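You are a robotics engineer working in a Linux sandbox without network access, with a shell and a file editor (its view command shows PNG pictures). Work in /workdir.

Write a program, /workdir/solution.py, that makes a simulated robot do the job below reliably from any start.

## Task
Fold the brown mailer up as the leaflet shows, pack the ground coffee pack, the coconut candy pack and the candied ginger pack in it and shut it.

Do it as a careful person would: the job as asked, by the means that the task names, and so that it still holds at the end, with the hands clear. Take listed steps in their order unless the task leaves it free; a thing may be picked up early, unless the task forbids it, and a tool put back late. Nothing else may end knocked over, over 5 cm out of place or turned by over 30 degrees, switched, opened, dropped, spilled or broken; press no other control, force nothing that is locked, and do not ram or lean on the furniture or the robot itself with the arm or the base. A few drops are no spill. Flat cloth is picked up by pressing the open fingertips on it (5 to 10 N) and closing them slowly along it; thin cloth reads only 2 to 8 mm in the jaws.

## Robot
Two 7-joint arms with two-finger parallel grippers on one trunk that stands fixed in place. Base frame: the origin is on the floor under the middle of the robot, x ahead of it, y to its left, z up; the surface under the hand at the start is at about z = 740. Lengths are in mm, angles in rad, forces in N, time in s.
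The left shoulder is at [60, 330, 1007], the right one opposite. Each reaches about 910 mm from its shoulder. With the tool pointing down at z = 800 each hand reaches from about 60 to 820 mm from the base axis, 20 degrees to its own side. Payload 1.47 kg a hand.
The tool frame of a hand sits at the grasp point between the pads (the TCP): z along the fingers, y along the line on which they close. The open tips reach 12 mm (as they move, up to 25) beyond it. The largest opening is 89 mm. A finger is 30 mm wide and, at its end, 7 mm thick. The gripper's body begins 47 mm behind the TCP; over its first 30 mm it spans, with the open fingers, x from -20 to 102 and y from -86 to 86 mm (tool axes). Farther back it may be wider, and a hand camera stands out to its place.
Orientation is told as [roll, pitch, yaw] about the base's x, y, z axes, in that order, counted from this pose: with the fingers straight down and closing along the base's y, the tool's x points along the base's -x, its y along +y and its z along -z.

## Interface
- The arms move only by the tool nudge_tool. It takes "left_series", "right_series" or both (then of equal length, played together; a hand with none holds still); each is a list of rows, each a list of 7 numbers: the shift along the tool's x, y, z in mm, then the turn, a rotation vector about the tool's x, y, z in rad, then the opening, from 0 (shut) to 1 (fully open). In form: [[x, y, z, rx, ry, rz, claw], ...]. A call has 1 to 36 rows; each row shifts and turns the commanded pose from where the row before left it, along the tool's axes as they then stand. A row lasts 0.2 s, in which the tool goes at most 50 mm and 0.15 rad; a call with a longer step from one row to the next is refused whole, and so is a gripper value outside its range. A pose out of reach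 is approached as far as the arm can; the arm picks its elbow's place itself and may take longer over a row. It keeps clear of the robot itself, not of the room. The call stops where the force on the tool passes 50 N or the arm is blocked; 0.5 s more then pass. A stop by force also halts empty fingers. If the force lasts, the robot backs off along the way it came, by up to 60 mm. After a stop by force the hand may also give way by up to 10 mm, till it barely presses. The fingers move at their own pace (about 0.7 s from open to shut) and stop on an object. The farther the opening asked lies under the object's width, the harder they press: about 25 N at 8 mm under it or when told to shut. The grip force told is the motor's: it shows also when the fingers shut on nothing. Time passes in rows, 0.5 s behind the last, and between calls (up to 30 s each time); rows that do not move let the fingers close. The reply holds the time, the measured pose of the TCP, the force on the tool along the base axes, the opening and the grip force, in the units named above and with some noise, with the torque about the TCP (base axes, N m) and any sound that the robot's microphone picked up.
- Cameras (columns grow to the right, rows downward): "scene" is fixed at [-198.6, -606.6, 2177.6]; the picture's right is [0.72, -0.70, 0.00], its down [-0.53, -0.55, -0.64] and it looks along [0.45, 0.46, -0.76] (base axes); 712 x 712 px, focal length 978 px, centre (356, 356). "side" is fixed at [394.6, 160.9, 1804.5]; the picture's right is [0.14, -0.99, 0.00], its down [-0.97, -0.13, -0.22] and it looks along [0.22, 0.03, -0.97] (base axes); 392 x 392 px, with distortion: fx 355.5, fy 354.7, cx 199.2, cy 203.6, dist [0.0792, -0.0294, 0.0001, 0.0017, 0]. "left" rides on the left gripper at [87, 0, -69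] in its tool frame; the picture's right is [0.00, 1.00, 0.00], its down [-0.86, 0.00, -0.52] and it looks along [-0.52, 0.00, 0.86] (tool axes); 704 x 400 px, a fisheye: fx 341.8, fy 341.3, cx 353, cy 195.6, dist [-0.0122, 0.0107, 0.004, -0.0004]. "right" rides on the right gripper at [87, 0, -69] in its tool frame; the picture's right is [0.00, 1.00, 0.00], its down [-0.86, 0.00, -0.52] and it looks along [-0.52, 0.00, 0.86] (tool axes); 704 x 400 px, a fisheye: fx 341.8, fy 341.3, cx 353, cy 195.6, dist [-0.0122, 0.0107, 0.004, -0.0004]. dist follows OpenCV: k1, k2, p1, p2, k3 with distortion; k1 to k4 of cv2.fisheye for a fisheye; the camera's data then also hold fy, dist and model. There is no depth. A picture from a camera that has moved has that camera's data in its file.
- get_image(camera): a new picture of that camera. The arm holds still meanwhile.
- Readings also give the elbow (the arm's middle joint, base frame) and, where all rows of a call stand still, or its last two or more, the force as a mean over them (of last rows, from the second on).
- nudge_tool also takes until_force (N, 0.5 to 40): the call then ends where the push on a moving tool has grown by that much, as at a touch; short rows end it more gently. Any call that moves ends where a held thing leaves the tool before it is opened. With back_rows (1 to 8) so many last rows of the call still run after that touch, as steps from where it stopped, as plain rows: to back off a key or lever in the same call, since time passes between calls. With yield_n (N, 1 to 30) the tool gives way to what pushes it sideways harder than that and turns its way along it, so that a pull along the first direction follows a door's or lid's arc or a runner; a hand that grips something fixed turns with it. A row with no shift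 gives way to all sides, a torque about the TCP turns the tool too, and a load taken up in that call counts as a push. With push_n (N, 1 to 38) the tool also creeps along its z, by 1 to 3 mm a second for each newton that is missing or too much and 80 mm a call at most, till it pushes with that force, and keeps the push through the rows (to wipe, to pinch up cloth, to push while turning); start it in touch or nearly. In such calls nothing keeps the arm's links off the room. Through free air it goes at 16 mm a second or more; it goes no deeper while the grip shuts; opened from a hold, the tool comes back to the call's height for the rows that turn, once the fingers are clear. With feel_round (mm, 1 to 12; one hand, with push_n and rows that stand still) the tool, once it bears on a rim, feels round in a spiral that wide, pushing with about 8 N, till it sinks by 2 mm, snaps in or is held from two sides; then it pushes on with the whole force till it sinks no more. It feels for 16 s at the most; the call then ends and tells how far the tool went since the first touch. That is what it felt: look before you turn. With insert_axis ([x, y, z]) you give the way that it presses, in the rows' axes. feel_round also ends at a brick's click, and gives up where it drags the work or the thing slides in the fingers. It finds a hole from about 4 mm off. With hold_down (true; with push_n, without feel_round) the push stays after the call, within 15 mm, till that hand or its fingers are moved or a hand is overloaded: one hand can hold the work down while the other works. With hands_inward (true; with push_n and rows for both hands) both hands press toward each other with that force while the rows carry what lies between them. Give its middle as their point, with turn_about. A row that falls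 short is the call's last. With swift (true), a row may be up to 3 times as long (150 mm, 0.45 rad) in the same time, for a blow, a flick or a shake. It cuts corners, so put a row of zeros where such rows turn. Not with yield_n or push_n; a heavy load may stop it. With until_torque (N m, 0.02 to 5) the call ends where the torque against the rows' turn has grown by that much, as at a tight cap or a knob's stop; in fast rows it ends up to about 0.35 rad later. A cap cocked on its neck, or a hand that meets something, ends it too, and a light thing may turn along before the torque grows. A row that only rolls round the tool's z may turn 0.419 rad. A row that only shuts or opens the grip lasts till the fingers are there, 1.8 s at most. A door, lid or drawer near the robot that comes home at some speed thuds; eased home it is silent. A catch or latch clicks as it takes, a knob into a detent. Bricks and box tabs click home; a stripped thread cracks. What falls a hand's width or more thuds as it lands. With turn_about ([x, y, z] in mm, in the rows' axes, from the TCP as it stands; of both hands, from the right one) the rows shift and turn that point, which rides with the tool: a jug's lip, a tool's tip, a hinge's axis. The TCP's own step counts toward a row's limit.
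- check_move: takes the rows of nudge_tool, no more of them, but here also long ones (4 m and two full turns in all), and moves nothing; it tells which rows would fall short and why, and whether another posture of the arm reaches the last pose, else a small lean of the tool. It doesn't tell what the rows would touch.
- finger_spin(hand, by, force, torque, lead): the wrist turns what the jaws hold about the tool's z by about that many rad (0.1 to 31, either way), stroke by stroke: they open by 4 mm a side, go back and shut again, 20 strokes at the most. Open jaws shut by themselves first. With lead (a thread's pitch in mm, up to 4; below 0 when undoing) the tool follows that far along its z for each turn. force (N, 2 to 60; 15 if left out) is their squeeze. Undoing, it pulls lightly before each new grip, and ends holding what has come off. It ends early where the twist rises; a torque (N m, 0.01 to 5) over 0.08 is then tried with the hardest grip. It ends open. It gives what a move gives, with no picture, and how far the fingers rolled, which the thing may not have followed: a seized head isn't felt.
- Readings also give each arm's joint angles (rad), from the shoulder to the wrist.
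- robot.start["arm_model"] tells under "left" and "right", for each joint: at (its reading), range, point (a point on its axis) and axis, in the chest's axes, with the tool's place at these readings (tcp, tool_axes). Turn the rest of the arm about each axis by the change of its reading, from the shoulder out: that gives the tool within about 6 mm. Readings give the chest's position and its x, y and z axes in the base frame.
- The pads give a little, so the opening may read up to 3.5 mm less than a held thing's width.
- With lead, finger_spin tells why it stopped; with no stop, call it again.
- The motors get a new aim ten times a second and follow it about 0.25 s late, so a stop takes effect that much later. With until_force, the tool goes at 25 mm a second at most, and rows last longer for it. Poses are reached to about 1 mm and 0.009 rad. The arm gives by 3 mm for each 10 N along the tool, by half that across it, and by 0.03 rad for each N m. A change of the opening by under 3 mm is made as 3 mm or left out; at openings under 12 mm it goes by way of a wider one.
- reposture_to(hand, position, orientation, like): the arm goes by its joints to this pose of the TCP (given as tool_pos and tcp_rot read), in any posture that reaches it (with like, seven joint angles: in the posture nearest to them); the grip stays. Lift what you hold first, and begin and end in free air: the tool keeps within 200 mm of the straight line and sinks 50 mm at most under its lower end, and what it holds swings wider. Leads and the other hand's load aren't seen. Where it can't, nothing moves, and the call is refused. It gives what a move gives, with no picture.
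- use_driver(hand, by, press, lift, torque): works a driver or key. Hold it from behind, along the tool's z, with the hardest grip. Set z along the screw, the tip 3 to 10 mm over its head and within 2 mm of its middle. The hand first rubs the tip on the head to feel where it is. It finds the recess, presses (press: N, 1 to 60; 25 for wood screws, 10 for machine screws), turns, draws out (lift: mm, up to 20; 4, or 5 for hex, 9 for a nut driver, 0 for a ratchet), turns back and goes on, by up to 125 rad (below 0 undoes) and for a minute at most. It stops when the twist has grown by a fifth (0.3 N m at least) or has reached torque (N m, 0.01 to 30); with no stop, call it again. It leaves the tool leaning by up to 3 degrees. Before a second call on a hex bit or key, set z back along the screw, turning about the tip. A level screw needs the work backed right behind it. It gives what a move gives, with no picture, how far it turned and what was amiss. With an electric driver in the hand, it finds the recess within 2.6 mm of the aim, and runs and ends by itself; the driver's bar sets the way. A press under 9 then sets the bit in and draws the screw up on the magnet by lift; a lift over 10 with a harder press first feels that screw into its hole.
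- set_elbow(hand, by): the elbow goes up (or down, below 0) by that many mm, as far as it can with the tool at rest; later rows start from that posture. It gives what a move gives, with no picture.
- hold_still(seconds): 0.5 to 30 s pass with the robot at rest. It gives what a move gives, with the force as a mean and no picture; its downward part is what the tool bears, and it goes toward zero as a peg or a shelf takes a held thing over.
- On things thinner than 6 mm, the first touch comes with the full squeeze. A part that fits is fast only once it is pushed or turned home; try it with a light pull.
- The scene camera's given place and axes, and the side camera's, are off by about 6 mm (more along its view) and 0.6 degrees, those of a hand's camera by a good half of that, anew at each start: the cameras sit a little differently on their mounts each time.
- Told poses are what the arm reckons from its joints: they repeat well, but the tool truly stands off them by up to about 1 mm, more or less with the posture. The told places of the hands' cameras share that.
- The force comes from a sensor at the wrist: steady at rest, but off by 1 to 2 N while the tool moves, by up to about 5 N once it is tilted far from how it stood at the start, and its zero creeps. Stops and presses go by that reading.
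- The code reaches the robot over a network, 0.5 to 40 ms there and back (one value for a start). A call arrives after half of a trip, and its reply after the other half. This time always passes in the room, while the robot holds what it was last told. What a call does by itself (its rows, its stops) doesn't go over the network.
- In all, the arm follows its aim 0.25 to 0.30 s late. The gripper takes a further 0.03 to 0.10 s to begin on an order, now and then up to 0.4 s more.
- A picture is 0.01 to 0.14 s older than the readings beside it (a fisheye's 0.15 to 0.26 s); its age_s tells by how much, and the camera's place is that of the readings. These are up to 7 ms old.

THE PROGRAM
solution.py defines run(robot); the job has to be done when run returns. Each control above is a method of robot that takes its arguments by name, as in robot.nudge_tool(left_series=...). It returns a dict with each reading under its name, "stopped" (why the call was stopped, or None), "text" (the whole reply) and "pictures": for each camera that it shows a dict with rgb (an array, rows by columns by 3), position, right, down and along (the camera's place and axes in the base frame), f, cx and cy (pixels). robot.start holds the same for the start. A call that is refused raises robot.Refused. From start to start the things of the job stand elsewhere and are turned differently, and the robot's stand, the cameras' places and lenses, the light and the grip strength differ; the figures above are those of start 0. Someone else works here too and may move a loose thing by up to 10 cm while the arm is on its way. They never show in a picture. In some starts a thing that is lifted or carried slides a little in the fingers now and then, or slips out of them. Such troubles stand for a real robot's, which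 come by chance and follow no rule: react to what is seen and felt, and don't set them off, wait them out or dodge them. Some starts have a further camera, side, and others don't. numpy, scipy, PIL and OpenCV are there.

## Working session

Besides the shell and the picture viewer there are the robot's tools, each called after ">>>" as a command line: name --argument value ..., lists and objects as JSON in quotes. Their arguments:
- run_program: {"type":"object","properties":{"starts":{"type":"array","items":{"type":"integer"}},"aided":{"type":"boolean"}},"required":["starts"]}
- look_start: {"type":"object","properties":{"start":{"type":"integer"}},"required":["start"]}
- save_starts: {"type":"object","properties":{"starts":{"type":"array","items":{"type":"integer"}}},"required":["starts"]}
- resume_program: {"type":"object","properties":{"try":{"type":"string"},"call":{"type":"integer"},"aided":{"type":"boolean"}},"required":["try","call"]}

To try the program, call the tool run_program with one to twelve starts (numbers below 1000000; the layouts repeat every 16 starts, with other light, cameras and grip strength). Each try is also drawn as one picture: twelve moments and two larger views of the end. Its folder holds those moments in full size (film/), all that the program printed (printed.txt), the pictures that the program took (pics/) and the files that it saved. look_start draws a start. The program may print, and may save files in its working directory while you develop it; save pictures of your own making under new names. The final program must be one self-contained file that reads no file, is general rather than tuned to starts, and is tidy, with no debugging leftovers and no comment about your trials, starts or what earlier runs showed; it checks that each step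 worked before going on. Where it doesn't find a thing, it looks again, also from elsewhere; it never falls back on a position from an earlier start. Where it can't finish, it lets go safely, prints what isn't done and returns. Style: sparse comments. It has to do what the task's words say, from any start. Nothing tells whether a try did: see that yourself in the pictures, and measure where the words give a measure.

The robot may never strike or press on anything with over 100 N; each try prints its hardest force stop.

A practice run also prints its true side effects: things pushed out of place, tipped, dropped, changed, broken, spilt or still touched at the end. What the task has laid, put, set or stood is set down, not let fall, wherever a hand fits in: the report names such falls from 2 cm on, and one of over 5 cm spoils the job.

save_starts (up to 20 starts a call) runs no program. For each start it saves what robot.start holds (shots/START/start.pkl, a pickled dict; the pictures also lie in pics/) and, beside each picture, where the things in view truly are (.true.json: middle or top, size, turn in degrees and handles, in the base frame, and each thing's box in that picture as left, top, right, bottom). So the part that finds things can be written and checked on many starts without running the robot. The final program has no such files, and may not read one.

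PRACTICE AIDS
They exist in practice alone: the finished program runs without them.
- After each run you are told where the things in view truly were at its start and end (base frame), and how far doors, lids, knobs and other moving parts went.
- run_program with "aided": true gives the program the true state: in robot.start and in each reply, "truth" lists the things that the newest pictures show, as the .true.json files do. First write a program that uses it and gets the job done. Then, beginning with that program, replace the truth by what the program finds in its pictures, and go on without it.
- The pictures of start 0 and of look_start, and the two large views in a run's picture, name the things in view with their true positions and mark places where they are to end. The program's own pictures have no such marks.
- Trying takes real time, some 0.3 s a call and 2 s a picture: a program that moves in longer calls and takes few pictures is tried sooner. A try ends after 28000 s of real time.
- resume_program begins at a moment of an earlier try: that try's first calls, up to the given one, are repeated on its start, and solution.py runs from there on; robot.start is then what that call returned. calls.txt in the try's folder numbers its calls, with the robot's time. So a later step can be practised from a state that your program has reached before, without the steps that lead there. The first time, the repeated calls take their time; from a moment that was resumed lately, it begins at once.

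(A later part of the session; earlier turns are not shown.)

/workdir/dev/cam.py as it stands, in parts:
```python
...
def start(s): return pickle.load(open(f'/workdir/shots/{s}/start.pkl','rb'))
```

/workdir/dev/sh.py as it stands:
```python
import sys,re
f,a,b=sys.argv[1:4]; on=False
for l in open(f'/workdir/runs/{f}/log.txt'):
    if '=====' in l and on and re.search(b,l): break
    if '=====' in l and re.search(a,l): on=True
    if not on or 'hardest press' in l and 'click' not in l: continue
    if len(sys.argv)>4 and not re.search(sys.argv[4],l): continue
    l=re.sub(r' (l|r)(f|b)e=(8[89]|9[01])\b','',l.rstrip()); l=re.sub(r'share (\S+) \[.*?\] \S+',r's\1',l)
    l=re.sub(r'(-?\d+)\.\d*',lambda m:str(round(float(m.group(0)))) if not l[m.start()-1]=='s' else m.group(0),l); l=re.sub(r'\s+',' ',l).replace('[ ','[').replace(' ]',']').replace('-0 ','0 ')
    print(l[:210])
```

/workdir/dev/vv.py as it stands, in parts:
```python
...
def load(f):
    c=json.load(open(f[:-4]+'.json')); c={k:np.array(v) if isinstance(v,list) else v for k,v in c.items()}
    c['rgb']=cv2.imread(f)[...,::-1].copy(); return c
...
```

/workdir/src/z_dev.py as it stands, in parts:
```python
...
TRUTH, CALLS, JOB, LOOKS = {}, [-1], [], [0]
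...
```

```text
Not done: fold the left side, fold the right side, set the mailer straight, put the coffee pack in, put the coconut pack in, put the ginger pack in, fold the left wing, fold the right wing, crease the tuck flap, shut the lid

start 8: the program ran to its end; ended at 606 s after 411 calls; force stops 0; side effects: none; picture: runs/050_start8/film.png
truly, at the start (base frame, mm): brown mailer middle [604.0, -128.0, 741.0], turned -128.0 degrees; ground coffee pack middle [624.0, 220.0, 751.0], turned -49.0 degrees; brown mailer inside top [607.0, -131.0, 743.0], turned -128.0 degrees; coconut candy pack middle [612.0, -358.0, 751.0], turned 166.0 degrees; candied ginger pack middle [644.0, -491.0, 751.0], turned -43.0 degrees; brown mailer front wall middle [543.0, -81.0, 741.0], turned to 0.0 degrees (shut 90.0, open 0.0); brown mailer left front ear middle [618.0, 15.0, 741.0], turned to -0.0 degrees (shut 90.0, open 0.0); brown mailer right front ear middle [469.0, -178.0, 741.0], turned to -0.0 degrees (shut 90.0, open 0.0); brown mailer left outer wall middle [684.0, -25.0, 741.0], turned to -0.0 degrees (shut 90.0, open 0.0); brown mailer left wall top middle [702.0, -2.0, 741.0], turned to 0.0 degrees (shut 90.0, open 0.0); brown mailer right inner wall middle [489.0, -278.0, 741.0], turned to 0.0 degrees (shut 90.0, open 0.0); brown mailer left inner wall middle [720.0, 21.0, 741.0], turned to 0.0 degrees (shut 90.0, open 0.0); brown mailer right wall top middle [506.0, -255.0, 741.0], turned to 0.0 degrees (shut 90.0, open 0.0); brown mailer right outer wall middle [525.0, -231.0, 741.0], turned to -0.0 degrees (shut 90.0, open 0.0); brown mailer back wall middle [666.0, -176.0, 741.0], turned to -0.0 degrees (shut 90.0, open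 0.0); brown mailer left back ear middle [739.0, -78.0, 741.0], turned to 0.0 degrees (shut 90.0, open 0.0)
truly, at the end (base frame, mm): brown mailer middle [495.0, 13.0, 741.0], turned -88.0 degrees; ground coffee pack middle [502.0, 420.0, 751.0], turned -48.0 degrees; brown mailer inside top [499.0, 13.0, 743.0], turned -88.0 degrees; coconut candy pack middle [502.0, -458.0, 751.0], turned 166.0 degrees; candied ginger pack middle [644.0, -491.0, 751.0], turned -43.0 degrees; brown mailer right lid wing middle [581.0, -95.0, 840.0], turned to 1.4 degrees (shut 90.0, open 0.0); brown mailer tuck flap middle [599.0, 17.0, 909.0], turned to 0.0 degrees (shut 90.0, open 0.0); brown mailer right front ear middle [465.0, -89.0, 770.0], turned to 87.2 degrees (shut 90.0, open 0.0); brown mailer lid middle [578.0, 16.0, 840.0], turned to 0.6 degrees (shut 90.0, open 0.0); brown mailer right back ear middle [536.0, -87.0, 772.0], turned to 86.8 degrees (shut 90.0, open 0.0); brown mailer front wall middle [439.0, 11.0, 768.0], turned to 81.9 degrees (shut 90.0, open 0.0); brown mailer right outer wall middle [499.0, -117.0, 742.0], turned to 0.9 degrees (shut 90.0, open 0.0); brown mailer right wall top middle [500.0, -147.0, 742.0], turned to 0.2 degrees (shut 90.0, open 0.0); brown mailer back wall middle [554.0, 15.0, 767.0], turned to 71.9 degrees (shut 90.0, open 0.0); brown mailer right inner wall middle [501.0, -176.0, 743.0], turned to 0.2 degrees (shut 90.0, open 0.0); brown mailer left lid wing middle [574.0, 127.0, 840.0], turned to 0.1 degrees (shut 90.0, open 0.0)
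truly, parts that move: brown mailer front wall turns from 90 (shut) to 0 (open) degrees: 0 at the start, 0 to 139 on the way, 81.9 at the end; brown mailer left front ear turns from 90 (shut) to 0 (open) degrees: -0 at the start, -9 to 156.7 on the way, 86.9 at the end; brown mailer right front ear turns from 90 (shut) to 0 (open) degrees: -0 at the start, -9 to 157.2 on the way, 87.2 at the end; brown mailer left outer wall turns from 90 (shut) to 0 (open) degrees: -0 at the start, -0 to 1.7 on the way, 0 at the end; brown mailer left wall top turns from 90 (shut) to 0 (open) degrees: 0 at the start, -0.2 to 0.2 on the way, -0.1 at the end; brown mailer right inner wall turns from 90 (shut) to 0 (open) degrees: 0 at the start, 0 to 0.2 on the way, 0.2 at the end; brown mailer left inner wall turns from 90 (shut) to 0 (open) degrees: 0 at the start, -0.1 to 0.2 on the way, 0.1 at the end; brown mailer right wall top turns from 90 (shut) to 0 (open) degrees: 0 at the start, -0.1 to 0.2 on the way, 0.2 at the end
Trying to fold the left side: the mailer has shifted
Trying to fold the left side: the mailer has shifted
Trying to fold the left side: the mailer has shifted
Not done: fold the left side, fold the right side, set the mailer straight, put the coffee pack in, put the coconut pack in, put the ginger pack in, fold the left wing, fold the right wing, crease the tuck flap, shut the lid

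start 10: the program ran to its end; ended at 657 s after 444 calls; force stops 0; side effects: none; picture: runs/050_start10/film.png
truly, at the start (base frame, mm): brown mailer middle [675.0, 28.0, 741.0], turned 63.0 degrees; ground coffee pack middle [558.0, 272.0, 751.0], turned 116.0 degrees; brown mailer inside top [671.0, 30.0, 743.0], turned 63.0 degrees; coconut candy pack middle [557.0, -300.0, 751.0], turned 85.0 degrees; candied ginger pack middle [822.0, -378.0, 751.0], turned 47.0 degrees; brown mailer left inner wall middle [588.0, -140.0, 741.0], turned to 0.0 degrees (shut 90.0, open 0.0); brown mailer tuck flap middle [473.0, 132.0, 741.0], turned to -0.0 degrees (shut 90.0, open 0.0); brown mailer left wall top middle [602.0, -114.0, 741.0], turned to 0.0 degrees (shut 90.0, open 0.0); brown mailer lid middle [537.0, 99.0, 741.0], turned to -0.0 degrees (shut 90.0, open 0.0); brown mailer left back ear middle [551.0, -45.0, 741.0], turned to 0.0 degrees (shut 90.0, open 0.0); brown mailer left lid wing middle [486.0, 0.0, 741.0], turned to 0.0 degrees (shut 90.0, open 0.0); brown mailer left outer wall middle [615.0, -87.0, 741.0], turned to -0.0 degrees (shut 90.0, open 0.0); brown mailer right lid wing middle [587.0, 198.0, 741.0], turned to 0.0 degrees (shut 90.0, open 0.0); brown mailer back wall middle [605.0, 64.0, 741.0], turned to -0.0 degrees (shut 90.0, open 0.0); brown mailer left front ear middle [687.0, -115.0, 741.0], turned to -0.0 degrees (shut 90.0, open 0.0); brown mailer right back ear middle [662.0, 172.0, 741.0], turned to 0.0 degrees (shut 90.0, open 0.0)
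truly, at the end (base frame, mm): brown mailer middle [544.0, 13.0, 741.0], turned -87.0 degrees; ground coffee pack middle [551.0, 419.0, 751.0], turned 117.0 degrees; brown mailer inside top [548.0, 13.0, 743.0], turned -87.0 degrees; coconut candy pack middle [557.0, -300.0, 751.0], turned 85.0 degrees; candied ginger pack middle [550.0, -419.0, 751.0], turned 47.0 degrees; brown mailer right lid wing middle [634.0, -94.0, 840.0], turned to 1.4 degrees (shut 90.0, open 0.0); brown mailer tuck flap middle [651.0, 18.0, 908.0], turned to 0.1 degrees (shut 90.0, open 0.0); brown mailer right front ear middle [516.0, -90.0, 769.0], turned to 86.9 degrees (shut 90.0, open 0.0); brown mailer lid middle [628.0, 17.0, 839.0], turned to 0.7 degrees (shut 90.0, open 0.0); brown mailer right back ear middle [587.0, -86.0, 773.0], turned to 88.1 degrees (shut 90.0, open 0.0); brown mailer front wall middle [488.0, 10.0, 768.0], turned to 82.1 degrees (shut 90.0, open 0.0); brown mailer right outer wall middle [550.0, -117.0, 742.0], turned to 0.9 degrees (shut 90.0, open 0.0); brown mailer right wall top middle [552.0, -147.0, 742.0], turned to 0.2 degrees (shut 90.0, open 0.0); brown mailer back wall middle [604.0, 16.0, 767.0], turned to 70.9 degrees (shut 90.0, open 0.0); brown mailer right inner wall middle [554.0, -176.0, 743.0], turned to -0.0 degrees (shut 90.0, open 0.0); brown mailer left lid wing middle [622.0, 128.0, 840.0], turned to 0.1 degrees (shut 90.0, open 0.0)
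truly, parts that move: brown mailer left inner wall turns from 90 (shut) to 0 (open) degrees: 0 at the start, 0 to 0.2 on the way, 0 at the end; brown mailer tuck flap turns from 90 (shut) to 0 (open) degrees: -0 at the start, -0 to 0.1 on the way, 0.1 at the end; brown mailer left wall top turns from 90 (shut) to 0 (open) degrees: 0 at the start, -0.2 to 0.1 on the way, -0 at the end; brown mailer lid turns from 90 (shut) to 0 (open) degrees: -0 at the start, -0 to 6.4 on the way, 0.7 at the end; brown mailer left back ear turns from 90 (shut) to 0 (open) degrees: 0 at the start, -6.4 to 155.4 on the way, 87.1 at the end; brown mailer left lid wing turns from 90 (shut) to 0 (open) degrees: 0 at the start, 0 to 0.1 on the way, 0.1 at the end; brown mailer left outer wall turns from 90 (shut) to 0 (open) degrees: -0 at the start, -0.2 to 1.5 on the way, 0 at the end; brown mailer right lid wing turns from 90 (shut) to 0 (open) degrees: 0 at the start, 0 to 4.3 on the way, 1.4 at the end
Trying to fold the left side: the mailer has shifted
Trying to fold the left side: the mailer has shifted
Trying to fold the left side: the mailer has shifted
Not done: fold the left side, fold the right side, set the mailer straight, put the coffee pack in, put the coconut pack in, put the ginger pack in, fold the left wing, fold the right wing, crease the tuck flap, shut the lid

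start 11: the program ran to its end; ended at 546 s after 333 calls; force stops 0; side effects: none; picture: runs/050_start11/film.png
truly, at the start (base frame, mm): brown mailer middle [552.0, 119.0, 741.0], turned -135.0 degrees; ground coffee pack middle [494.0, 332.0, 751.0], turned -118.0 degrees; brown mailer inside top [555.0, 116.0, 743.0], turned -135.0 degrees; coconut candy pack middle [538.0, -194.0, 751.0], turned 68.0 degrees; candied ginger pack middle [682.0, -264.0, 751.0], turned 18.0 degrees; brown mailer front wall middle [496.0, 173.0, 741.0], turned to 0.0 degrees (shut 90.0, open 0.0); brown mailer right front ear middle [411.0, 85.0, 741.0], turned to -0.0 degrees (shut 90.0, open 0.0); brown mailer left front ear middle [583.0, 260.0, 741.0], turned to -0.0 degrees (shut 90.0, open 0.0); brown mailer right outer wall middle [461.0, 26.0, 741.0], turned to -0.0 degrees (shut 90.0, open 0.0); brown mailer right wall top middle [440.0, 5.0, 741.0], turned to 0.0 degrees (shut 90.0, open 0.0); brown mailer right inner wall middle [419.0, -16.0, 741.0], turned to 0.0 degrees (shut 90.0, open 0.0); brown mailer left outer wall middle [643.0, 212.0, 741.0], turned to -0.0 degrees (shut 90.0, open 0.0); brown mailer back wall middle [608.0, 64.0, 741.0], turned to -0.0 degrees (shut 90.0, open 0.0); brown mailer right back ear middle [521.0, -22.0, 741.0], turned to 0.0 degrees (shut 90.0, open 0.0); brown mailer left wall top middle [664.0, 233.0, 741.0], turned to -0.0 degrees (shut 90.0, open 0.0); brown mailer left inner wall middle [684.0, 254.0, 741.0], turned to 0.0 degrees (shut 90.0, open 0.0)
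truly, at the end (base frame, mm): brown mailer middle [446.0, 22.0, 741.0], turned -89.0 degrees; ground coffee pack middle [451.0, 419.0, 751.0], turned -117.0 degrees; brown mailer inside top [450.0, 22.0, 743.0], turned -89.0 degrees; coconut candy pack middle [449.0, -419.0, 751.0], turned 69.0 degrees; candied ginger pack middle [548.0, -419.0, 751.0], turned 19.0 degrees; brown mailer tuck flap middle [556.0, 24.0, 907.0], turned to -0.0 degrees (shut 90.0, open 0.0); brown mailer left lid wing middle [529.0, 135.0, 839.0], turned to 0.1 degrees (shut 90.0, open 0.0); brown mailer right lid wing middle [535.0, -87.0, 839.0], turned to 1.3 degrees (shut 90.0, open 0.0); brown mailer lid middle [532.0, 24.0, 838.0], turned to 0.5 degrees (shut 90.0, open 0.0); brown mailer left front ear middle [387.0, 142.0, 766.0], turned to -0.9 degrees (shut 90.0, open 0.0); brown mailer right front ear middle [393.0, -102.0, 766.0], turned to -0.9 degrees (shut 90.0, open 0.0); brown mailer front wall middle [390.0, 20.0, 767.0], turned to 80.8 degrees (shut 90.0, open 0.0); brown mailer left back ear middle [482.0, 123.0, 773.0], turned to 89.6 degrees (shut 90.0, open 0.0); brown mailer left wall top middle [442.0, 181.0, 742.0], turned to -0.0 degrees (shut 90.0, open 0.0); brown mailer left outer wall middle [442.0, 152.0, 742.0], turned to 0.0 degrees (shut 90.0, open 0.0); brown mailer left inner wall middle [441.0, 210.0, 742.0], turned to 0.0 degrees (shut 90.0, open 0.0)
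truly, parts that move: brown mailer front wall turns from 90 (shut) to 0 (open) degrees: 0 at the start, 0 to 137.5 on the way, 80.8 at the end; brown mailer right front ear turns from 90 (shut) to 0 (open) degrees: -0 at the start, -6 to -0 on the way, -0.9 at the end; brown mailer left front ear turns from 90 (shut) to 0 (open) degrees: -0 at the start, -6 to -0 on the way, -0.9 at the end; brown mailer right outer wall turns from 90 (shut) to 0 (open) degrees: -0 at the start, -0 to 1.4 on the way, 0.3 at the end; brown mailer right wall top turns from 90 (shut) to 0 (open) degrees: 0 at the start, -0.1 to 0 on the way, -0.1 at the end; brown mailer right inner wall turns from 90 (shut) to 0 (open) degrees: 0 at the start, 0 to 0.2 on the way, 0.1 at the end; brown mailer left outer wall turns from 90 (shut) to 0 (open) degrees: -0 at the start, -0.1 to 2.1 on the way, 0 at the end; brown mailer back wall turns from 90 (shut) to 0 (open) degrees: -0 at the start, -0 to 139.2 on the way, 69.9 at the end
Trying to fold the left ears: left hand out of reach, approached as far as the arm can: row 2 (row 2: joint 1, 5 at its end (1 is at the shoulder); short by 20.0 mm and 0.087 rad)
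Trying to fold the left ears: left hand out of reach, approached as far as the arm can: row 2 (row 2: joint 1, 5 at its end (1 is at the shoulder); short by 20.0 mm and 0.087 rad)
Trying to fold the left ears: left hand out of reach, approached as far as the arm can: row 2 (row 2: joint 1, 5 at its end (1 is at the shoulder); short by 20.0 mm and 0.087 rad)
Not done: fold the left ears, fold the right ears, fold the left side, fold the right side, set the mailer straight, put the coffee pack in, put the coconut pack in, put the ginger pack in, fold the left wing, fold the right wing, crease the tuck flap, shut the lid

start 14: the program ran to its end; ended at 593 s after 388 calls; force stops 0; side effects: none; picture: runs/050_start14/film.png
truly, at the start (base frame, mm): brown mailer middle [459.0, -26.0, 741.0], turned -96.0 degrees; ground coffee pack middle [480.0, 271.0, 751.0], turned 76.0 degrees; brown mailer inside top [463.0, -27.0, 743.0], turned -96.0 degrees; coconut candy pack middle [561.0, -276.0, 751.0], turned -162.0 degrees; candied ginger pack middle [761.0, -184.0, 751.0], turned 12.0 degrees; brown mailer right inner wall middle [440.0, -214.0, 741.0], turned to 0.0 degrees (shut 90.0, open 0.0); brown mailer right wall top middle [443.0, -185.0, 741.0], turned to 0.0 degrees (shut 90.0, open 0.0); brown mailer right outer wall middle [446.0, -156.0, 741.0], turned to -0.0 degrees (shut 90.0, open 0.0); brown mailer right back ear middle [523.0, -156.0, 741.0], turned to 0.0 degrees (shut 90.0, open 0.0); brown mailer right front ear middle [371.0, -141.0, 741.0], turned to -0.0 degrees (shut 90.0, open 0.0); brown mailer right lid wing middle [602.0, -152.0, 741.0], turned to 0.0 degrees (shut 90.0, open 0.0); brown mailer left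 front ear middle [395.0, 103.0, 741.0], turned to -0.0 degrees (shut 90.0, open 0.0); brown mailer left outer wall middle [472.0, 103.0, 741.0], turned to -0.0 degrees (shut 90.0, open 0.0); brown mailer left wall top middle [475.0, 133.0, 741.0], turned to 0.0 degrees (shut 90.0, open 0.0); brown mailer front wall middle [381.0, -19.0, 741.0], turned to -0.0 degrees (shut 90.0, open 0.0); brown mailer left inner wall middle [477.0, 162.0, 741.0], turned to 0.0 degrees (shut 90.0, open 0.0)
truly, at the end (base frame, mm): brown mailer middle [444.0, 13.0, 741.0], turned -88.0 degrees; ground coffee pack middle [451.0, 420.0, 751.0], turned 77.0 degrees; brown mailer inside top [448.0, 13.0, 743.0], turned -88.0 degrees; coconut candy pack middle [450.0, -420.0, 751.0], turned -163.0 degrees; candied ginger pack middle [554.0, -420.0, 751.0], turned 12.0 degrees; brown mailer right lid wing middle [530.0, -95.0, 841.0], turned to 1.4 degrees (shut 90.0, open 0.0); brown mailer tuck flap middle [547.0, 17.0, 909.0], turned to -0.0 degrees (shut 90.0, open 0.0); brown mailer right front ear middle [415.0, -89.0, 769.0], turned to 87.8 degrees (shut 90.0, open 0.0); brown mailer lid middle [526.0, 16.0, 840.0], turned to 0.6 degrees (shut 90.0, open 0.0); brown mailer right back ear middle [485.0, -86.0, 772.0], turned to 87.5 degrees (shut 90.0, open 0.0); brown mailer front wall middle [388.0, 11.0, 768.0], turned to 82.1 degrees (shut 90.0, open 0.0); brown mailer right outer wall middle [448.0, -117.0, 742.0], turned to 0.6 degrees (shut 90.0, open 0.0); brown mailer right wall top middle [450.0, -146.0, 742.0], turned to -0.1 degrees (shut 90.0, open 0.0); brown mailer back wall middle [503.0, 16.0, 767.0], turned to 72.2 degrees (shut 90.0, open 0.0); brown mailer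 right inner wall middle [451.0, -175.0, 742.0], turned to 0.1 degrees (shut 90.0, open 0.0); brown mailer left lid wing middle [522.0, 127.0, 840.0], turned to 0.1 degrees (shut 90.0, open 0.0)
truly, parts that move: brown mailer right inner wall turns from 90 (shut) to 0 (open) degrees: 0 at the start, 0 to 0.1 on the way, 0.1 at the end; brown mailer right wall top turns from 90 (shut) to 0 (open) degrees: 0 at the start, -0.1 to 0 on the way, -0.1 at the end; brown mailer right outer wall turns from 90 (shut) to 0 (open) degrees: -0 at the start, -0 to 1.4 on the way, 0.6 at the end; brown mailer right back ear turns from 90 (shut) to 0 (open) degrees: 0 at the start, -1.1 to 155.9 on the way, 87.5 at the end; brown mailer right front ear turns from 90 (shut) to 0 (open) degrees: -0 at the start, -9.5 to 158.1 on the way, 87.8 at the end; brown mailer right lid wing turns from 90 (shut) to 0 (open) degrees: 0 at the start, 0 to 4.5 on the way, 1.4 at the end; brown mailer left front ear turns from 90 (shut) to 0 (open) degrees: -0 at the start, -9.5 to 158.9 on the way, 88.1 at the end; brown mailer left outer wall turns from 90 (shut) to 0 (open) degrees: -0 at the start, -0.2 to 1.9 on the way, 0 at the end
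Trying to fold the left side: the mailer has shifted
Trying to fold the left side: the mailer has shifted
Trying to fold the left side: the mailer has shifted
Not done: fold the left side, fold the right side, set the mailer straight, put the coffee pack in, put the coconut pack in, put the ginger pack in, fold the left wing, fold the right wing, crease the tuck flap, shut the lid

start 15: the program ran to its end; ended at 759 s after 500 calls; force stops 0; side effects: none; picture: runs/050_start15/film.png
truly, at the start (base frame, mm): brown mailer middle [633.0, 36.0, 741.0], turned 152.0 degrees; ground coffee pack middle [574.0, 273.0, 751.0], turned 92.0 degrees; brown mailer inside top [632.0, 33.0, 743.0], turned 152.0 degrees; coconut candy pack middle [601.0, -257.0, 751.0], turned 100.0 degrees; candied ginger pack middle [483.0, -292.0, 751.0], turned -99.0 degrees; brown mailer tuck flap middle [527.0, -164.0, 741.0], turned to -0.0 degrees (shut 90.0, open 0.0); brown mailer left lid wing middle [659.0, -153.0, 741.0], turned to 0.0 degrees (shut 90.0, open 0.0); brown mailer lid middle [561.0, -100.0, 741.0], turned to -0.0 degrees (shut 90.0, open 0.0); brown mailer right inner wall middle [466.0, 125.0, 741.0], turned to 0.0 degrees (shut 90.0, open 0.0); brown mailer right wall top middle [492.0, 111.0, 741.0], turned to -0.0 degrees (shut 90.0, open 0.0); brown mailer left back ear middle [706.0, -88.0, 741.0], turned to 0.0 degrees (shut 90.0, open 0.0); brown mailer right outer wall middle [518.0, 97.0, 741.0], turned to -0.0 degrees (shut 90.0, open 0.0); brown mailer right front ear middle [561.0, 161.0, 741.0], turned to -0.0 degrees (shut 90.0, open 0.0); brown mailer back wall middle [597.0, -33.0, 741.0], turned to -0.0 degrees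 (shut 90.0, open 0.0); brown mailer right lid wing middle [463.0, -49.0, 741.0], turned to 0.0 degrees (shut 90.0, open 0.0); brown mailer right back ear middle [490.0, 26.0, 741.0], turned to 0.0 degrees (shut 90.0, open 0.0)
truly, at the end (base frame, mm): brown mailer middle [479.0, 21.0, 741.0], turned -81.0 degrees; ground coffee pack middle [497.0, 420.0, 751.0], turned 92.0 degrees; brown mailer inside top [483.0, 21.0, 743.0], turned -81.0 degrees; coconut candy pack middle [500.0, -420.0, 751.0], turned 100.0 degrees; candied ginger pack middle [599.0, -420.0, 751.0], turned -99.0 degrees; brown mailer tuck flap middle [562.0, 34.0, 914.0], turned to 0.0 degrees (shut 90.0, open 0.0); brown mailer left lid wing middle [531.0, 142.0, 843.0], turned to 0.1 degrees (shut 90.0, open 0.0); brown mailer right lid wing middle [565.0, -78.0, 843.0], turned to 1.3 degrees (shut 90.0, open 0.0); brown mailer lid middle [549.0, 32.0, 843.0], turned to 0.3 degrees (shut 90.0, open 0.0); brown mailer right front ear middle [461.0, -83.0, 770.0], turned to 89.5 degrees (shut 90.0, open 0.0); brown mailer left front ear middle [430.0, 115.0, 770.0], turned to 88.0 degrees (shut 90.0, open 0.0); brown mailer left back ear middle [497.0, 128.0, 770.0], turned to 81.6 degrees (shut 90.0, open 0.0); brown mailer right back ear middle [528.0, -74.0, 770.0], turned to 85.9 degrees (shut 90.0, open 0.0); brown mailer front wall middle [424.0, 12.0, 767.0], turned to 81.6 degrees (shut 90.0, open 0.0); brown mailer left outer wall middle [458.0, 149.0, 742.0], turned to 0.0 degrees (shut 90.0, open 0.0); brown mailer right outer wall middle [499.0, -108.0, 742.0], turned to 0.9 degrees (shut 90.0, open 0.0)
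truly, parts that move: brown mailer tuck flap turns from 90 (shut) to 0 (open) degrees: -0 at the start, -0 to 0.1 on the way, 0 at the end; brown mailer left lid wing turns from 90 (shut) to 0 (open) degrees: 0 at the start, 0 to 0.1 on the way, 0.1 at the end; brown mailer lid turns from 90 (shut) to 0 (open) degrees: -0 at the start, -0 to 6.4 on the way, 0.3 at the end; brown mailer right inner wall turns from 90 (shut) to 0 (open) degrees: 0 at the start, 0 to 0 on the way, -0 at the end; brown mailer right wall top turns from 90 (shut) to 0 (open) degrees: -0 at the start, -0 to -0 on the way, 0 at the end; brown mailer left back ear turns from 90 (shut) to 0 (open) degrees: 0 at the start, -7.3 to 153.9 on the way, 81.6 at the end; brown mailer right outer wall turns from 90 (shut) to 0 (open) degrees: -0 at the start, -0 to 1.6 on the way, 0.9 at the end; brown mailer right front ear turns from 90 (shut) to 0 (open) degrees: -0 at the start, -8 to 160.8 on the way, 89.5 at the end
Trying to fold the left side: nothing bears under the fingers
Trying to fold the left side: nothing bears under the fingers
Trying to fold the left side: nothing bears under the fingers
Not done: fold the left side, fold the right side, set the mailer straight, put the coffee pack in, put the coconut pack in, put the ginger pack in, fold the left wing, fold the right wing, crease the tuck flap, shut the lid
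```

```bash
cd /workdir; python3 dev/sh.py 050_start8 "left side" "xxx" | head -30; echo; python3 dev/sh.py 050_start6 "left side" "xxx" | head -24; echo; python3 dev/sh.py 048_start0 "left side" "right side" | head -12
```

```text
[304] ===== fold the left side t=508 edge 431 clicks 0
[306] pinch:931 t=512 r:[100 -15 33] F[0 0 0] w28
[313] look27 mailer x1 s0.90 f=82 b=74 l=-4 t=6 lbe=86 ERR [0 0] 0 TRUE f=82 b=72 lfe=87 rbe=87 tilt 0
[314] carry:943 t=520 r:[58 -10 33] F[2 -1 6] w3
[318] look28 mailer x1 s0.90 f=83 b=74 lbe=86 ERR [2 0] 0 TRUE f=82 b=72 lfe=87 rfe=101 rbe=87 tilt 0
[318] TROUBLE the mailer has shifted ['roll_side:1026', 'carry:945', 'confirm:797']
[321] truth [496 11] -89 f=82 b=72 lfe=87 lbe=86 rfe=101 rbe=87 [('cof', -408, 14, 11, 41), ('coc', 469, -4, 11, 75), ('gin', 505, 136, 11, 46)]
[335] look29 mailer x2 s0.95 f=83 b=73 lbe=84 ERR [1 -1] 0 TRUE lfe=87 lbe=86 rbe=87 tilt 0
[337] pinch:931 t=540 r:[100 -15 34] F[0 0 0] w28
[354] look30 mailer x1 s0.90 f=83 b=74 l=-3 t=3 lbe=86 rbe=87 ERR [1 -1] 0 TRUE f=82 b=72 lfe=87 rbe=87 tilt 0
[355] carry:943 t=557 r:[93 -16 34] F[1 -2 8] w3
[359] look31 mailer x1 s0.85 f=82 b=74 lbe=86 lw=-3 rbe=87 ERR [2 0] 0 TRUE f=82 b=72 lfe=87 rfe=100 rbe=87 tilt 1
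[359] TROUBLE the mailer has shifted ['roll_side:1026', 'carry:945', 'confirm:797']
[362] truth [495 12] -88 f=82 b=72 lfe=87 lbe=86 rfe=100 rbe=87 [('cof', -407, 18, 11, 40), ('coc', 470, -6, 11, 74), ('gin', 507, 134, 11, 45)]
[376] look32 mailer x2 s0.96 f=83 b=73 lbe=85 ERR [1 0] 0 TRUE lfe=87 lbe=86 rfe=87 rbe=87 tilt 0
[378] pinch:931 t=577 r:[100 -15 34] F[0 0 0] w28
[395] look33 mailer x1 s0.88 f=82 b=74 l=-3 t=4 lbe=86 ERR [1 0] 0 TRUE f=82 b=72 lfe=87 rbe=87 tilt 0
[396] carry:943 t=594 r:[94 -16 34] F[-1 0 6] w3
[400] look34 mailer x1 s0.82 f=82 b=74 lbe=86 rbe=87 ERR [2 0] 0 TRUE f=82 b=72 lfe=87 rfe=100 rbe=87 tilt 1
[400] TROUBLE the mailer has shifted ['roll_side:1026', 'carry:945', 'confirm:797']
[403] truth [495 13] -88 f=82 b=72 lfe=87 lbe=86 rfe=100 rbe=87 [('cof', -406, 21, 11, 40), ('coc', 470, -9, 11, 74), ('gin', 508, 131, 11, 45)]

[361] ===== fold the left side t=587 edge 531 clicks 0
[363] pinch:931 t=592 r:[100 -15 34] F[0 1 1] w28
[373] look29 mailer x1 s0.88 f=82 b=72 lbe=86 rbe=86 ERR [1 -1] 0 TRUE f=83 b=71 rbe=86 tilt 0
[374] carry:943 t=602 r:[109 -6 34] F[0 -1 5] w3
[378] look30 mailer x1 s0.73 f=82 b=72 lbe=86 rbe=86 ERR [1 0] 0 TRUE f=83 b=71 rbe=86 tilt 0
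[380] roll_side:1030 t=609 l:[-110 -4 41] F[0 0 0] w64 r:[99 -16 34] F[0 -1 5] w3
[381] roll_side:1031 t=612 l:[-85 -2 47] F[0 0 1] w40 r:[99 -16 34] F[0 -1 4] w3
[382] roll_side:1035 t=615 l:[-88 -3 17] F[0 0 1] w33 r:[99 -16 34] F[0 -1 4] w3
[383] roll_side:1036 t=617 l:[-95 -3 18] F[0 0 0] w18 r:[99 -16 34] F[0 -1 4] w3
[384] roll_side:1037 t=618 l:[-100 -3 23] F[1 0 2] w4 r:[101 -15 34] F[1 0 4] w3
[385] roll_side:1038 t=620 l:[-103 -1 19] F[-1 -1 6] w9 r:[100 -15 34] F[0 2 4] w3
[393] press:527 t=630 l:[-98 0 64] F[0 0 1] w0 r:[100 -16 33] F[0 0 5] w3
[397] TROUBLE nothing bears under the fingers ['roll_side:1043', 'press:531']
[400] truth [579 19] -80 f=84 b=71 lfe=86 lbe=87 rfe=92 rbe=86 [('cof', -298, 162, 11, -74), ('coc', 533, -72, 11, -85), ('gin', 436, -53, 11, 75)]
[414] look31 mailer x2 s0.89 f=82 b=73 t=-3 lbe=85 lt=3 li=3 rbe=85 ERR [1 0] 0 TRUE lfe=84 lbe=87 rbe=86 tilt 0
[416] pinch:931 t=653 r:[99 -15 34] F[1 0 0] w28
[424] look32 mailer x1 s0.73 f=82 b=72 lbe=86 rbe=86 ERR [1 -1] 0 TRUE f=83 b=71 lfe=84 rbe=86 tilt 0
[425] carry:943 t=660 r:[98 -13 34] F[0 -1 5] w3
[429] look33 mailer x1 s0.77 f=82 b=72 lbe=86 rbe=86 ERR [1 -1] 0 TRUE f=83 b=71 lfe=84 rfe=92 rbe=86 tilt 0
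[431] roll_side:1030 t=666 l:[-110 -3 42] F[0 0 0] w64 r:[98 -14 34] F[0 -1 6] w3
[432] roll_side:1031 t=670 l:[-85 -3 47] F[0 0 0] w40 r:[98 -14 34] F[0 -1 5] w3
[433] roll_side:1035 t=673 l:[-88 -3 17] F[0 0 0] w33 r:[98 -14 34] F[0 -1 5] w3
[434] roll_side:1036 t=675 l:[-96 -3 18] F[0 0 0] w18 r:[98 -14 34] F[0 -1 5] w3
[435] roll_side:1037 t=676 l:[-100 -3 22] F[1 0 2] w4 r:[99 -13 34] F[2 0 5] w3

[279] ===== fold the left side t=447 edge 431 clicks 0
[281] pinch:887 t=451 r:[100 3 25] F[-1 0 0] w40
[295] look27 mailer x1 s0.88 f=90 b=88 ERR [0 0] 0 TRUE f=93 b=87 tilt 0
[298] carry:899 t=467 r:[95 -24 12] F[-1 3 11] w3 | [458, 19, 742] -78 0 f=93 b=87
[301] look28 mailer x1 s0.80 f=90 b=88 ERR [0 0] 0 TRUE f=93 b=87 tilt 0
[303] roll_side:984 t=472 l:[-240 -35 -30] F[0 0 0] w0 r:[100 2 12] F[1 1 12] w3
[306] roll_side:985 t=480 l:[-110 -3 97] F[0 0 0] w0 r:[99 2 11] F[0 1 12] w3 | [457, 18, 742] -78 0 lo=86 lt=7 li=6
[310] roll_side:986 t=489 l:[-77 -2 60] F[-5 -3 12] w0 r:[99 2 11] F[1 1 11] w3 | [456, 18, 741] -78 0 lo=90 lt=70 li=23
[313] roll_side:987 t=493 l:[-90 -3 63] F[1 -1 1] w60 r:[99 2 11] F[1 1 11] w3 | [456, 18, 741] -78 0 lo=84 lt=78 li=19
[316] roll_side:989 t=496 l:[-90 -3 31] F[1 -1 3] w39 r:[99 2 12] F[1 1 12] w3 | [456, 18, 741] -78 0 lo=86 lt=76 li=63
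[317] stop: stopped in row 6 (left hand): the held thing left the tool; the commanded pose is now the
[320] roll_side:990 t=499 l:[-96 -3 17] F[0 -1 0] w18 r:[99 1 12] F[0 0 12] w3 | [456, 18, 742] -78 0 lo=90 lt=74 li=94
```

```bash
cd /workdir; python3 dev/sh.py 050_start8 "bring the blank" "left side" | cut -c1-170; grep -c "USED TRUTH" runs/050_start*/log.txt
```

```text
[52] ===== bring the blank to the edge t=60 edge 431 clicks 0
[58] look10 mailer x2 s0.92 ERR [-1 0] 0 TRUE tilt 0
[60] press:527 t=70 l:[-160 0 14] F[-1 0 2] w0
[68] press:527 t=78 l:[-159 0 8] F[-1 -1 11] w0 r:[160 0 10] F[0 0 0] w0
[73] slide_to_edge:914 t=86 l:[-111 -207 6] F[-3 2 11] w0 r:[122 14 4] F[4 -1 9] w0
[83] look11 mailer x2 s0.94 ERR [-1 1] 0 TRUE tilt 0
[85] press:527 t=101 l:[-79 198 15] F[-1 1 1] w0
[93] press:527 t=110 l:[-79 198 8] F[-2 -1 10] w0 r:[160 0 10] F[-1 0 0] w0
[100] slide_to_edge:914 t=118 l:[-134 135 9] F[1 4 9] w0 r:[114 -50 3] F[3 2 9] w0
[110] look12 mailer x2 s0.85 ERR [-1 0] 0 TRUE tilt 0
[110] ===== set up the cameras t=128 edge 431 clicks 0
[116] look13 mailer x2 s0.86 ERR [-1 0] 0 TRUE tilt 0
[134] mounts {'left': array([-2, 2, -1, 0, 0, 0]), 'right': array([3, 0, 3, 0, 0, 0])}
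[134] ===== crease the back wall t=151 edge 431 clicks 0
[141] look14 mailer x2 s0.90 f=-4 rbe=-3 ERR [0 -1] 0 TRUE tilt 0
[144] press:527 t=173 l:[-15 77 12] F[0 0 0] w0
[153] look15 mailer x1 s0.88 ERR [-1 -1] 0 TRUE tilt 0
[155] reach_under_front:954 t=185 l:[-15 79 7] F[-1 -4 21] w0 r:[36 -128 -23] F[0 0 0] w0
[157] start_back:973 t=194 l:[-15 80 8] F[0 -2 20] w0 r:[36 -21 119] F[0 -2 0] w0
[158] start_back:974 t=198 l:[-15 80 8] F[0 -2 20] w0 r:[36 -150 12] F[0 0 1] w0
[163] press:527 t=206 l:[-16 -25 11] F[-1 1 1] w0
[172] look16 mailer x1 s0.86 b=30 ERR [0 -1] 0 TRUE b=28 tilt 0
[175] bend_back:961 t=231 l:[-16 -24 5] F[-3 0 23] w0 r:[102 30 112] F[0 2 1] w0
[176] bend_back:962 t=235 l:[-16 -24 5] F[-3 -1 23] w0 r:[173 149 74] F[0 1 0] w0
[186] look17 mailer x2 s0.84 b=54 ERR [1 0] 0 TRUE tilt 0
[186] bend back 55 want 55 true 54 age 7
[186] ===== fold the front wall t=250 edge 431 clicks 0
[192] look18 mailer x2 s0.82 f=-4 b=54 lfe=3 ERR [0 0] 0 TRUE tilt 0
[195] press:527 t=265 l:[-15 10 12] F[0 0 0] w0
[204] look19 mailer x1 s0.65 b=55 rbe=3 ERR [0 0] 0 TRUE b=54 tilt 0
[206] reach_under_front:954 t=277 l:[-15 10 8] F[-1 -3 21] w0 r:[36 -129 -24] F[0 0 0] w0
[208] fold_front:988 t=292 l:[-15 13 8] F[1 2 18] w0 r:[34 -24 26] F[1 -6 3] w0
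[209] fold_front:989 t=295 l:[-15 13 8] F[0 1 19] w0 r:[35 -85 26] F[0 0 0] w0
[219] look20 mailer x2 s0.94 f=83 b=53 ERR [1 0] 0 TRUE tilt 0
[219] bend front 82 want 82 true 82 age 7
[219] ===== fold the back wall t=310 edge 431 clicks 0
[222] press:527 t=321 l:[-185 0 12] F[0 0 0] w76
[231] look21 mailer x1 s0.93 f=81 b=53 rbe=3 ERR [1 -1] 0 TRUE f=82 b=52 tilt 0
[235] bend_back:961 t=353 l:[-185 0 7] F[2 -4 27] w80 r:[-21 28 34] F[1 3 4] w0
[236] bend_back:962 t=360 l:[-185 0 7] F[2 -4 27] w80 r:[170 123 98] F[0 0 0] w0
[238] stop: stopped in row 4 (left hand): the held thing left the tool; the commanded pose is now the
[247] look22 mailer x2 s0.95 f=83 b=82 ERR [0 0] 0 TRUE tilt 0
[247] bend back 80 want 80 true 81 age 10
[247] ===== fold the left ears t=378 edge 431 clicks 0
[251] pinch:931 t=392 r:[65 -54 21] F[0 0 0] w34
[259] look23 mailer x1 s0.87 f=82 b=80 ERR [1 0] 0 TRUE f=90 b=79 tilt 0
[262] fold_ears:1007 t=411 l:[-75 30 22] F[-1 0 1] w0 r:[66 -53 21] F[0 0 4] w3
[263] fold_ears:1008 t=415 l:[-150 0 80] F[0 0 0] w0 r:[66 -53 21] F[0 0 4] w3
[265] fold_ears:1010 t=423 l:[-75 -23 14] F[0 1 0] w0 r:[66 -53 21] F[1 0 4] w3
[266] fold_ears:1011 t=427 l:[-160 -30 90] F[0 0 0] w0 r:[66 -53 21] F[0 0 4] w3
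[276] look24 mailer x2 s0.96 f=85 b=74 lbe=86 rbe=-3 rw=-3 ERR [0 -1] 0 TRUE lfe=87 lbe=86 tilt 0
[276] bend left front ear 88 want 88 true 87 age 0
[276] bend left back ear 86 want 86 true 86 age 0
[276] bend back 74 want 74 true 72 age 11
[276] ===== fold the right ears t=444 edge 431 clicks 0
[280] pinch:931 t=457 l:[-66 -53 20] F[0 0 0] w34
[287] look25 mailer x1 s0.79 f=82 b=71 lbe=83 rw=-5 ERR [1 0] 0 TRUE f=90 b=72 lfe=87 lbe=86 tilt 0
[290] fold_ears:1007 t=475 l:[-65 -53 20] F[-1 0 3] w3 r:[76 30 22] F[0 0 0] w0
[291] fold_ears:1008 t=479 l:[-65 -54 19] F[0 0 3] w3 r:[150 0 80] F[0 0 0] w0
[293] fold_ears:1010 t=488 l:[-65 -54 20] F[-1 0 4] w3 r:[75 -24 14] F[0 1 0] w0
[294] fold_ears:1011 t=492 l:[-65 -53 20] F[0 0 3] w3 r:[160 -30 90] F[0 0 0] w0
[304] look26 mailer x2 s0.94 f=82 b=73 lbe=84 ERR [1 0] 0 TRUE lfe=87 lbe=86 rfe=87 rbe=87 tilt 0
[304] bend right front ear 88 want 88 true 87 age 0
[304] bend right back ear 86 want 86 true 87 age 0
[304] bend back 74 want 74 true 72 age 11
runs/050_start1/log.txt:1
runs/050_start10/log.txt:1
runs/050_start11/log.txt:1
runs/050_start14/log.txt:1
runs/050_start15/log.txt:3
runs/050_start2/log.txt:1
runs/050_start3/log.txt:1
runs/050_start5/log.txt:0
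runs/050_start6/log.txt:0
runs/050_start8/log.txt:0
```

```bash
cd /workdir; python3 dev/sh.py 050_start1 "fold the front" "xxx" | head -14 | cut -c1-260; python3 dev/sh.py 050_start11 "left ears" "xxx" | head -9 | cut -c1-260; grep -h TROUBLE runs/050_start1/log.txt runs/050_start11/log.txt | cut -c150-; grep -h "USED TRUTH" runs/050_start*/log.txt | cut -c1-220; python3 - <<'E'
import pickle
s=pickle.load(open('/workdir/shots/0/start.pkl','rb'))
m=s['arm_model']
for h in m:
    print(h, m[h] if not isinstance(m[h],dict) else {k:v for k,v in m[h].items()})
E
cat runs/049_start1/printed.txt | cut -c1-250
```

```text
[154] ===== fold the front wall t=228 edge 229 clicks 0
[160] look17 mailer x2 s0.92 b=55 ERR [0 0] 0 TRUE tilt 0
[163] press:527 t=243 l:[-14 10 12] F[1 0 0] w0
[171] look18 mailer x1 s0.89 b=56 rbe=3 ERR [0 0] 0 TRUE b=55 tilt 0
[173] reach_under_front:954 t=255 l:[-15 9 8] F[-1 -4 25] w0 r:[35 -120 -24] F[0 0 1] w0
[175] fold_front:988 t=269 l:[-14 12 8] F[0 1 21] w0 r:[34 -22 26] F[1 -5 6] w0
[176] fold_front:989 t=273 l:[-14 12 8] F[-1 0 24] w0 r:[35 -84 26] F[0 0 1] w0
[177] note: ["right hand out of reach, approached as far as the arm can: row 4 (row 4: the arm would meet the robot's body; short by 27 mm and 0 rad)"]
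[177] TROUBLE right hand out of reach, approached as far as the arm can: row 4 (row 4: the arm would meet the robot's body; short by 27 mm and 0 rad) ['fold_front:990', 'go:491', 'moved:1240', 'move:482']
[180] truth [320 -2] -87 f=83 b=53 [('cof', -331, 116, 11, -4), ('coc', 416, -39, 11, -52), ('gin', 420, 59, 11, 52)]
[195] look19 mailer x2 s0.79 b=54 ERR [0 0] 0 TRUE tilt 0
[201] look20 mailer x2 s0.83 b=54 ERR [0 0] 0 TRUE tilt 0
[204] press:527 t=314 l:[-15 10 12] F[1 0 0] w0
[212] look21 mailer x1 s0.79 b=54 rbe=5 ERR [0 1] 0 TRUE f=83 b=53 tilt 0
[234] ===== fold the left ears t=375 edge 379 clicks 0
[238] pinch:931 t=387 r:[66 -53 20] F[0 0 0] w34
[247] look24 mailer x1 s0.84 f=81 b=78 t=-3 ERR [2 0] 0 TRUE f=90 b=78 tilt 0
[250] fold_ears:1007 t=407 l:[-75 30 22] F[-1 0 0] w0 r:[64 -53 19] F[0 0 3] w3
[251] fold_ears:1008 t=411 l:[-150 0 80] F[0 0 0] w0 r:[64 -53 20] F[0 0 4] w3
[252] note: ['left hand out of reach, approached as far as the arm can: row 2 (row 2: joint 1, 5 at its end (1 is at the shoulder); short by 20 mm and 0 rad)']
[252] TROUBLE left hand out of reach, approached as far as the arm can: row 2 (row 2: joint 1, 5 at its end (1 is at the shoulder); short by 20 mm and 0 rad) ['fold_ears:1009', 'go:491', 'moved:1240', 'move:482
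[255] truth [447 25] -89 f=90 b=71 lbe=87 [('cof', -393, 9, 11, -28), ('coc', 444, -5, 11, -22), ('gin', 445, 93, 11, -72)]
[270] look25 mailer x2 s0.92 f=79 b=73 ro=-3 rt=3 ri=4 ERR [2 1] 0 TRUE lbe=87 tilt 0
rad) ['fold_front:990', 'go:491', 'moved:1240', 'move:482']
rad) ['fold_front:987', 'reach_under_front:954', 'feel:506', 'go:491']
rad) ['fold_front:987', 'reach_under_front:954', 'feel:506', 'go:491']
and 0.087 rad) ['fold_ears:1009', 'go:491', 'moved:1240', 'move:482']
and 0.087 rad) ['fold_ears:1009', 'go:491', 'moved:1240', 'move:482']
and 0.087 rad) ['fold_ears:1009', 'go:491', 'moved:1240', 'move:482']
[20] look4 coconut pack x4 share 0.94 [ 381.2 -297.7] 145.6  ERR [-259.8  -73.7] -74.4 TRUE  tilt 0 USED TRUTH
[20] look2 mailer x4 share 0.69 [677.5  29.8] 63.2  ERR [2.8 1.7] 0.5 TRUE  tilt 0 USED TRUTH
[20] look2 mailer x4 share 0.74 [553.6 115.4] -134.1  ERR [ 2.  -3.6] 0.4 TRUE  tilt 0 USED TRUTH
[20] look2 mailer x4 share 0.64 [461.7 -30.7] -95.6  ERR [ 2.7 -4.4] 0.0 TRUE  tilt 0 USED TRUTH
[7] look1 mailer x2 share 0.69 [625.5  37.2] 152.1  ERR [-7.6  0.8] 0.1 TRUE  tilt 0 USED TRUTH
[19] look2 mailer x4 share 0.65 [625.8  36.4] 152.0  ERR [-7.2 -0. ] 0.0 TRUE  tilt 0 USED TRUTH
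[44] look9 coconut pack x1 share 0.26 [ 548.7 -276.2] 193.4  ERR [-52.3 -19.2] -86.6 TRUE  tilt 0 USED TRUTH
[8] look1 mailer x2 share 0.52 [611.8 115.1] -79.5  ERR [-2.6 -3.7] 0.2 TRUE  tilt 0 USED TRUTH
[29] look7 coffee pack x1 share 0.42  NONE TRUE  tilt 0 USED TRUTH
left {'at': [1.18578, -0.44698, -0.83479, 2.03348, -0.33022, 1.42855, -2.69077], 'range': [[-3.05433, 3.05433], [-2.02458, 2.05949], [-3.05433, 3.05433], [-0.05236, 3.15905], [-3.05433, 3.05433], [-1.65806, 3.10669], [-3.05433, 3.05433]], 'point': [[60.0, 330.0, 0.0], [60.0, 330.0, 0.0], [12.4, 447.4, 264.2], [60.4, 432.5, 279.4], [385.8, 302.7, 303.1], [385.8, 302.7, 303.1], [454.2, 269.6, 206.0]], 'axis': [[0.0, 0.0, -1.0], [0.9268, 0.3756, 0.0], [0.1624, -0.4006, -0.9017], [0.3711, 0.8716, -0.3204], [-0.8906, 0.4317, 0.1428], [0.4363, 0.8998, 0.0006], [0.0007, -0.001, 1.0]], 'slides': [False, False, False, False, False, False, False], 'tcp': [454.0, 269.8, 56.2], 'tool_axes': [[-1.0, 0.0007, 0.0007], [0.0007, 1.0, 0.001], [-0.0007, 0.001, -1.0]]}
right {'at': [1.44862, -0.38293, -0.89832, 2.15845, -0.31468, 1.24425, -2.45149], 'range': [[-3.05433, 3.05433], [-2.02458, 2.05949], [-3.05433, 3.05433], [-0.05236, 3.15905], [-3.05433, 3.05433], [-1.65806, 3.10669], [-3.05433, 3.05433]], 'point': [[60.0, -330.0, 0.0], [60.0, -330.0, 0.0], [46.7, -438.7, 271.8], [91.1, -413.6, 284.0], [374.6, -210.2, 244.1], [374.6, -210.2, 244.1], [433.3, -161.9, 147.1]], 'axis': [[0.0, 0.0, 1.0], [-0.9925, 0.1219, 0.0], [-0.0455, -0.3709, 0.9276], [-0.5298, 0.7962, 0.2923], [0.7301, 0.6035, -0.3205], [-0.6373, 0.7706, -0.0009], [0.0009, -0.0005, -1.0]], 'slides': [False, False, False, False, False, False, False], 'tcp': [433.4, -161.9, -2.7], 'tool_axes': [[-1.0, -0.001, -0.0009], [-0.001, 1.0, -0.0005], [0.0009, -0.0005,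 -1.0]]}
left reset 1.4 [0.747, -0.403, -0.332, 2.318, -0.136, 1.21, -2.655] [399.7, 200.0, 1000.0] [21.1, 390.1, 1296.2] None
right reset 1.4 [0.75, -0.403, -0.333, 2.318, -0.14, 1.21, -2.648] [399.7, -199.7, 999.7] [20.9, -389.9, 1296.2] None
left reset 0.8 [0.745, -0.401, -0.33, 2.318, -0.134, 1.211, -2.656] [399.7, 199.9, 999.8] [20.9, 389.2, 1296.1] None
right reset 0.7 [0.752, -0.405, -0.335, 2.32, -0.141, 1.208, -2.648] [399.8, -200.0, 999.8] [20.9, -389.9, 1296.2] None
[0.874, -0.457, -0.099, 2.525, -0.051, 1.072, -2.334]
right hand would fall short: row 1 (row 1: the arm would meet the robot's body; short by 89.0 mm and 0.0 rad; no clear posture reaches the last pose from here)
vertical [(120, 3), (170, 3), (180, -69), (190, -69), (200, -78), (210, -78)]
front20 [(120, 8), (170, 8), (180, -1), (190, -30), (200, -49), (210, -49)]
front30 [(120, 10), (170, 10), (180, 1), (190, -17), (200, -28), (210, -28)]
side30 [(120, 5), (170, 5), (180, -38), (190, -41), (200, -69), (210, -69)]
camX front30 [(120, 5), (170, 1), (180, -1), (190, -19), (200, -25), (210, -25)]
left [0.962, -0.443, -0.513, 2.318, -0.227, 1.222, -2.573] [33.0, 414.1, 1290.9]
left elbow [0.75, -0.403, -0.335, 2.32, -0.14, 1.206, -2.649] [21.0, 390.1, 1296.0] 31.5
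left reset 0.8 [0.752, -0.405, -0.337, 2.32, -0.141, 1.206, -2.648] [400.3, 199.9, 1000.0] [21.0, 390.1, 1296.0] None
right [0.902, -0.428, -0.464, 2.314, -0.197, 1.22, -2.602] [29.1, -407.0, 1293.0]
right elbow [0.531, -0.382, -0.147, 2.32, -0.056, 1.203, -2.728] [11.1, -368.0, 1298.2] 51.3
right reset 1.1 [0.733, -0.401, -0.321, 2.318, -0.129, 1.21, -2.662] [399.8, -200.0, 1000.3] [19.9, -388.0, 1295.8] None
```

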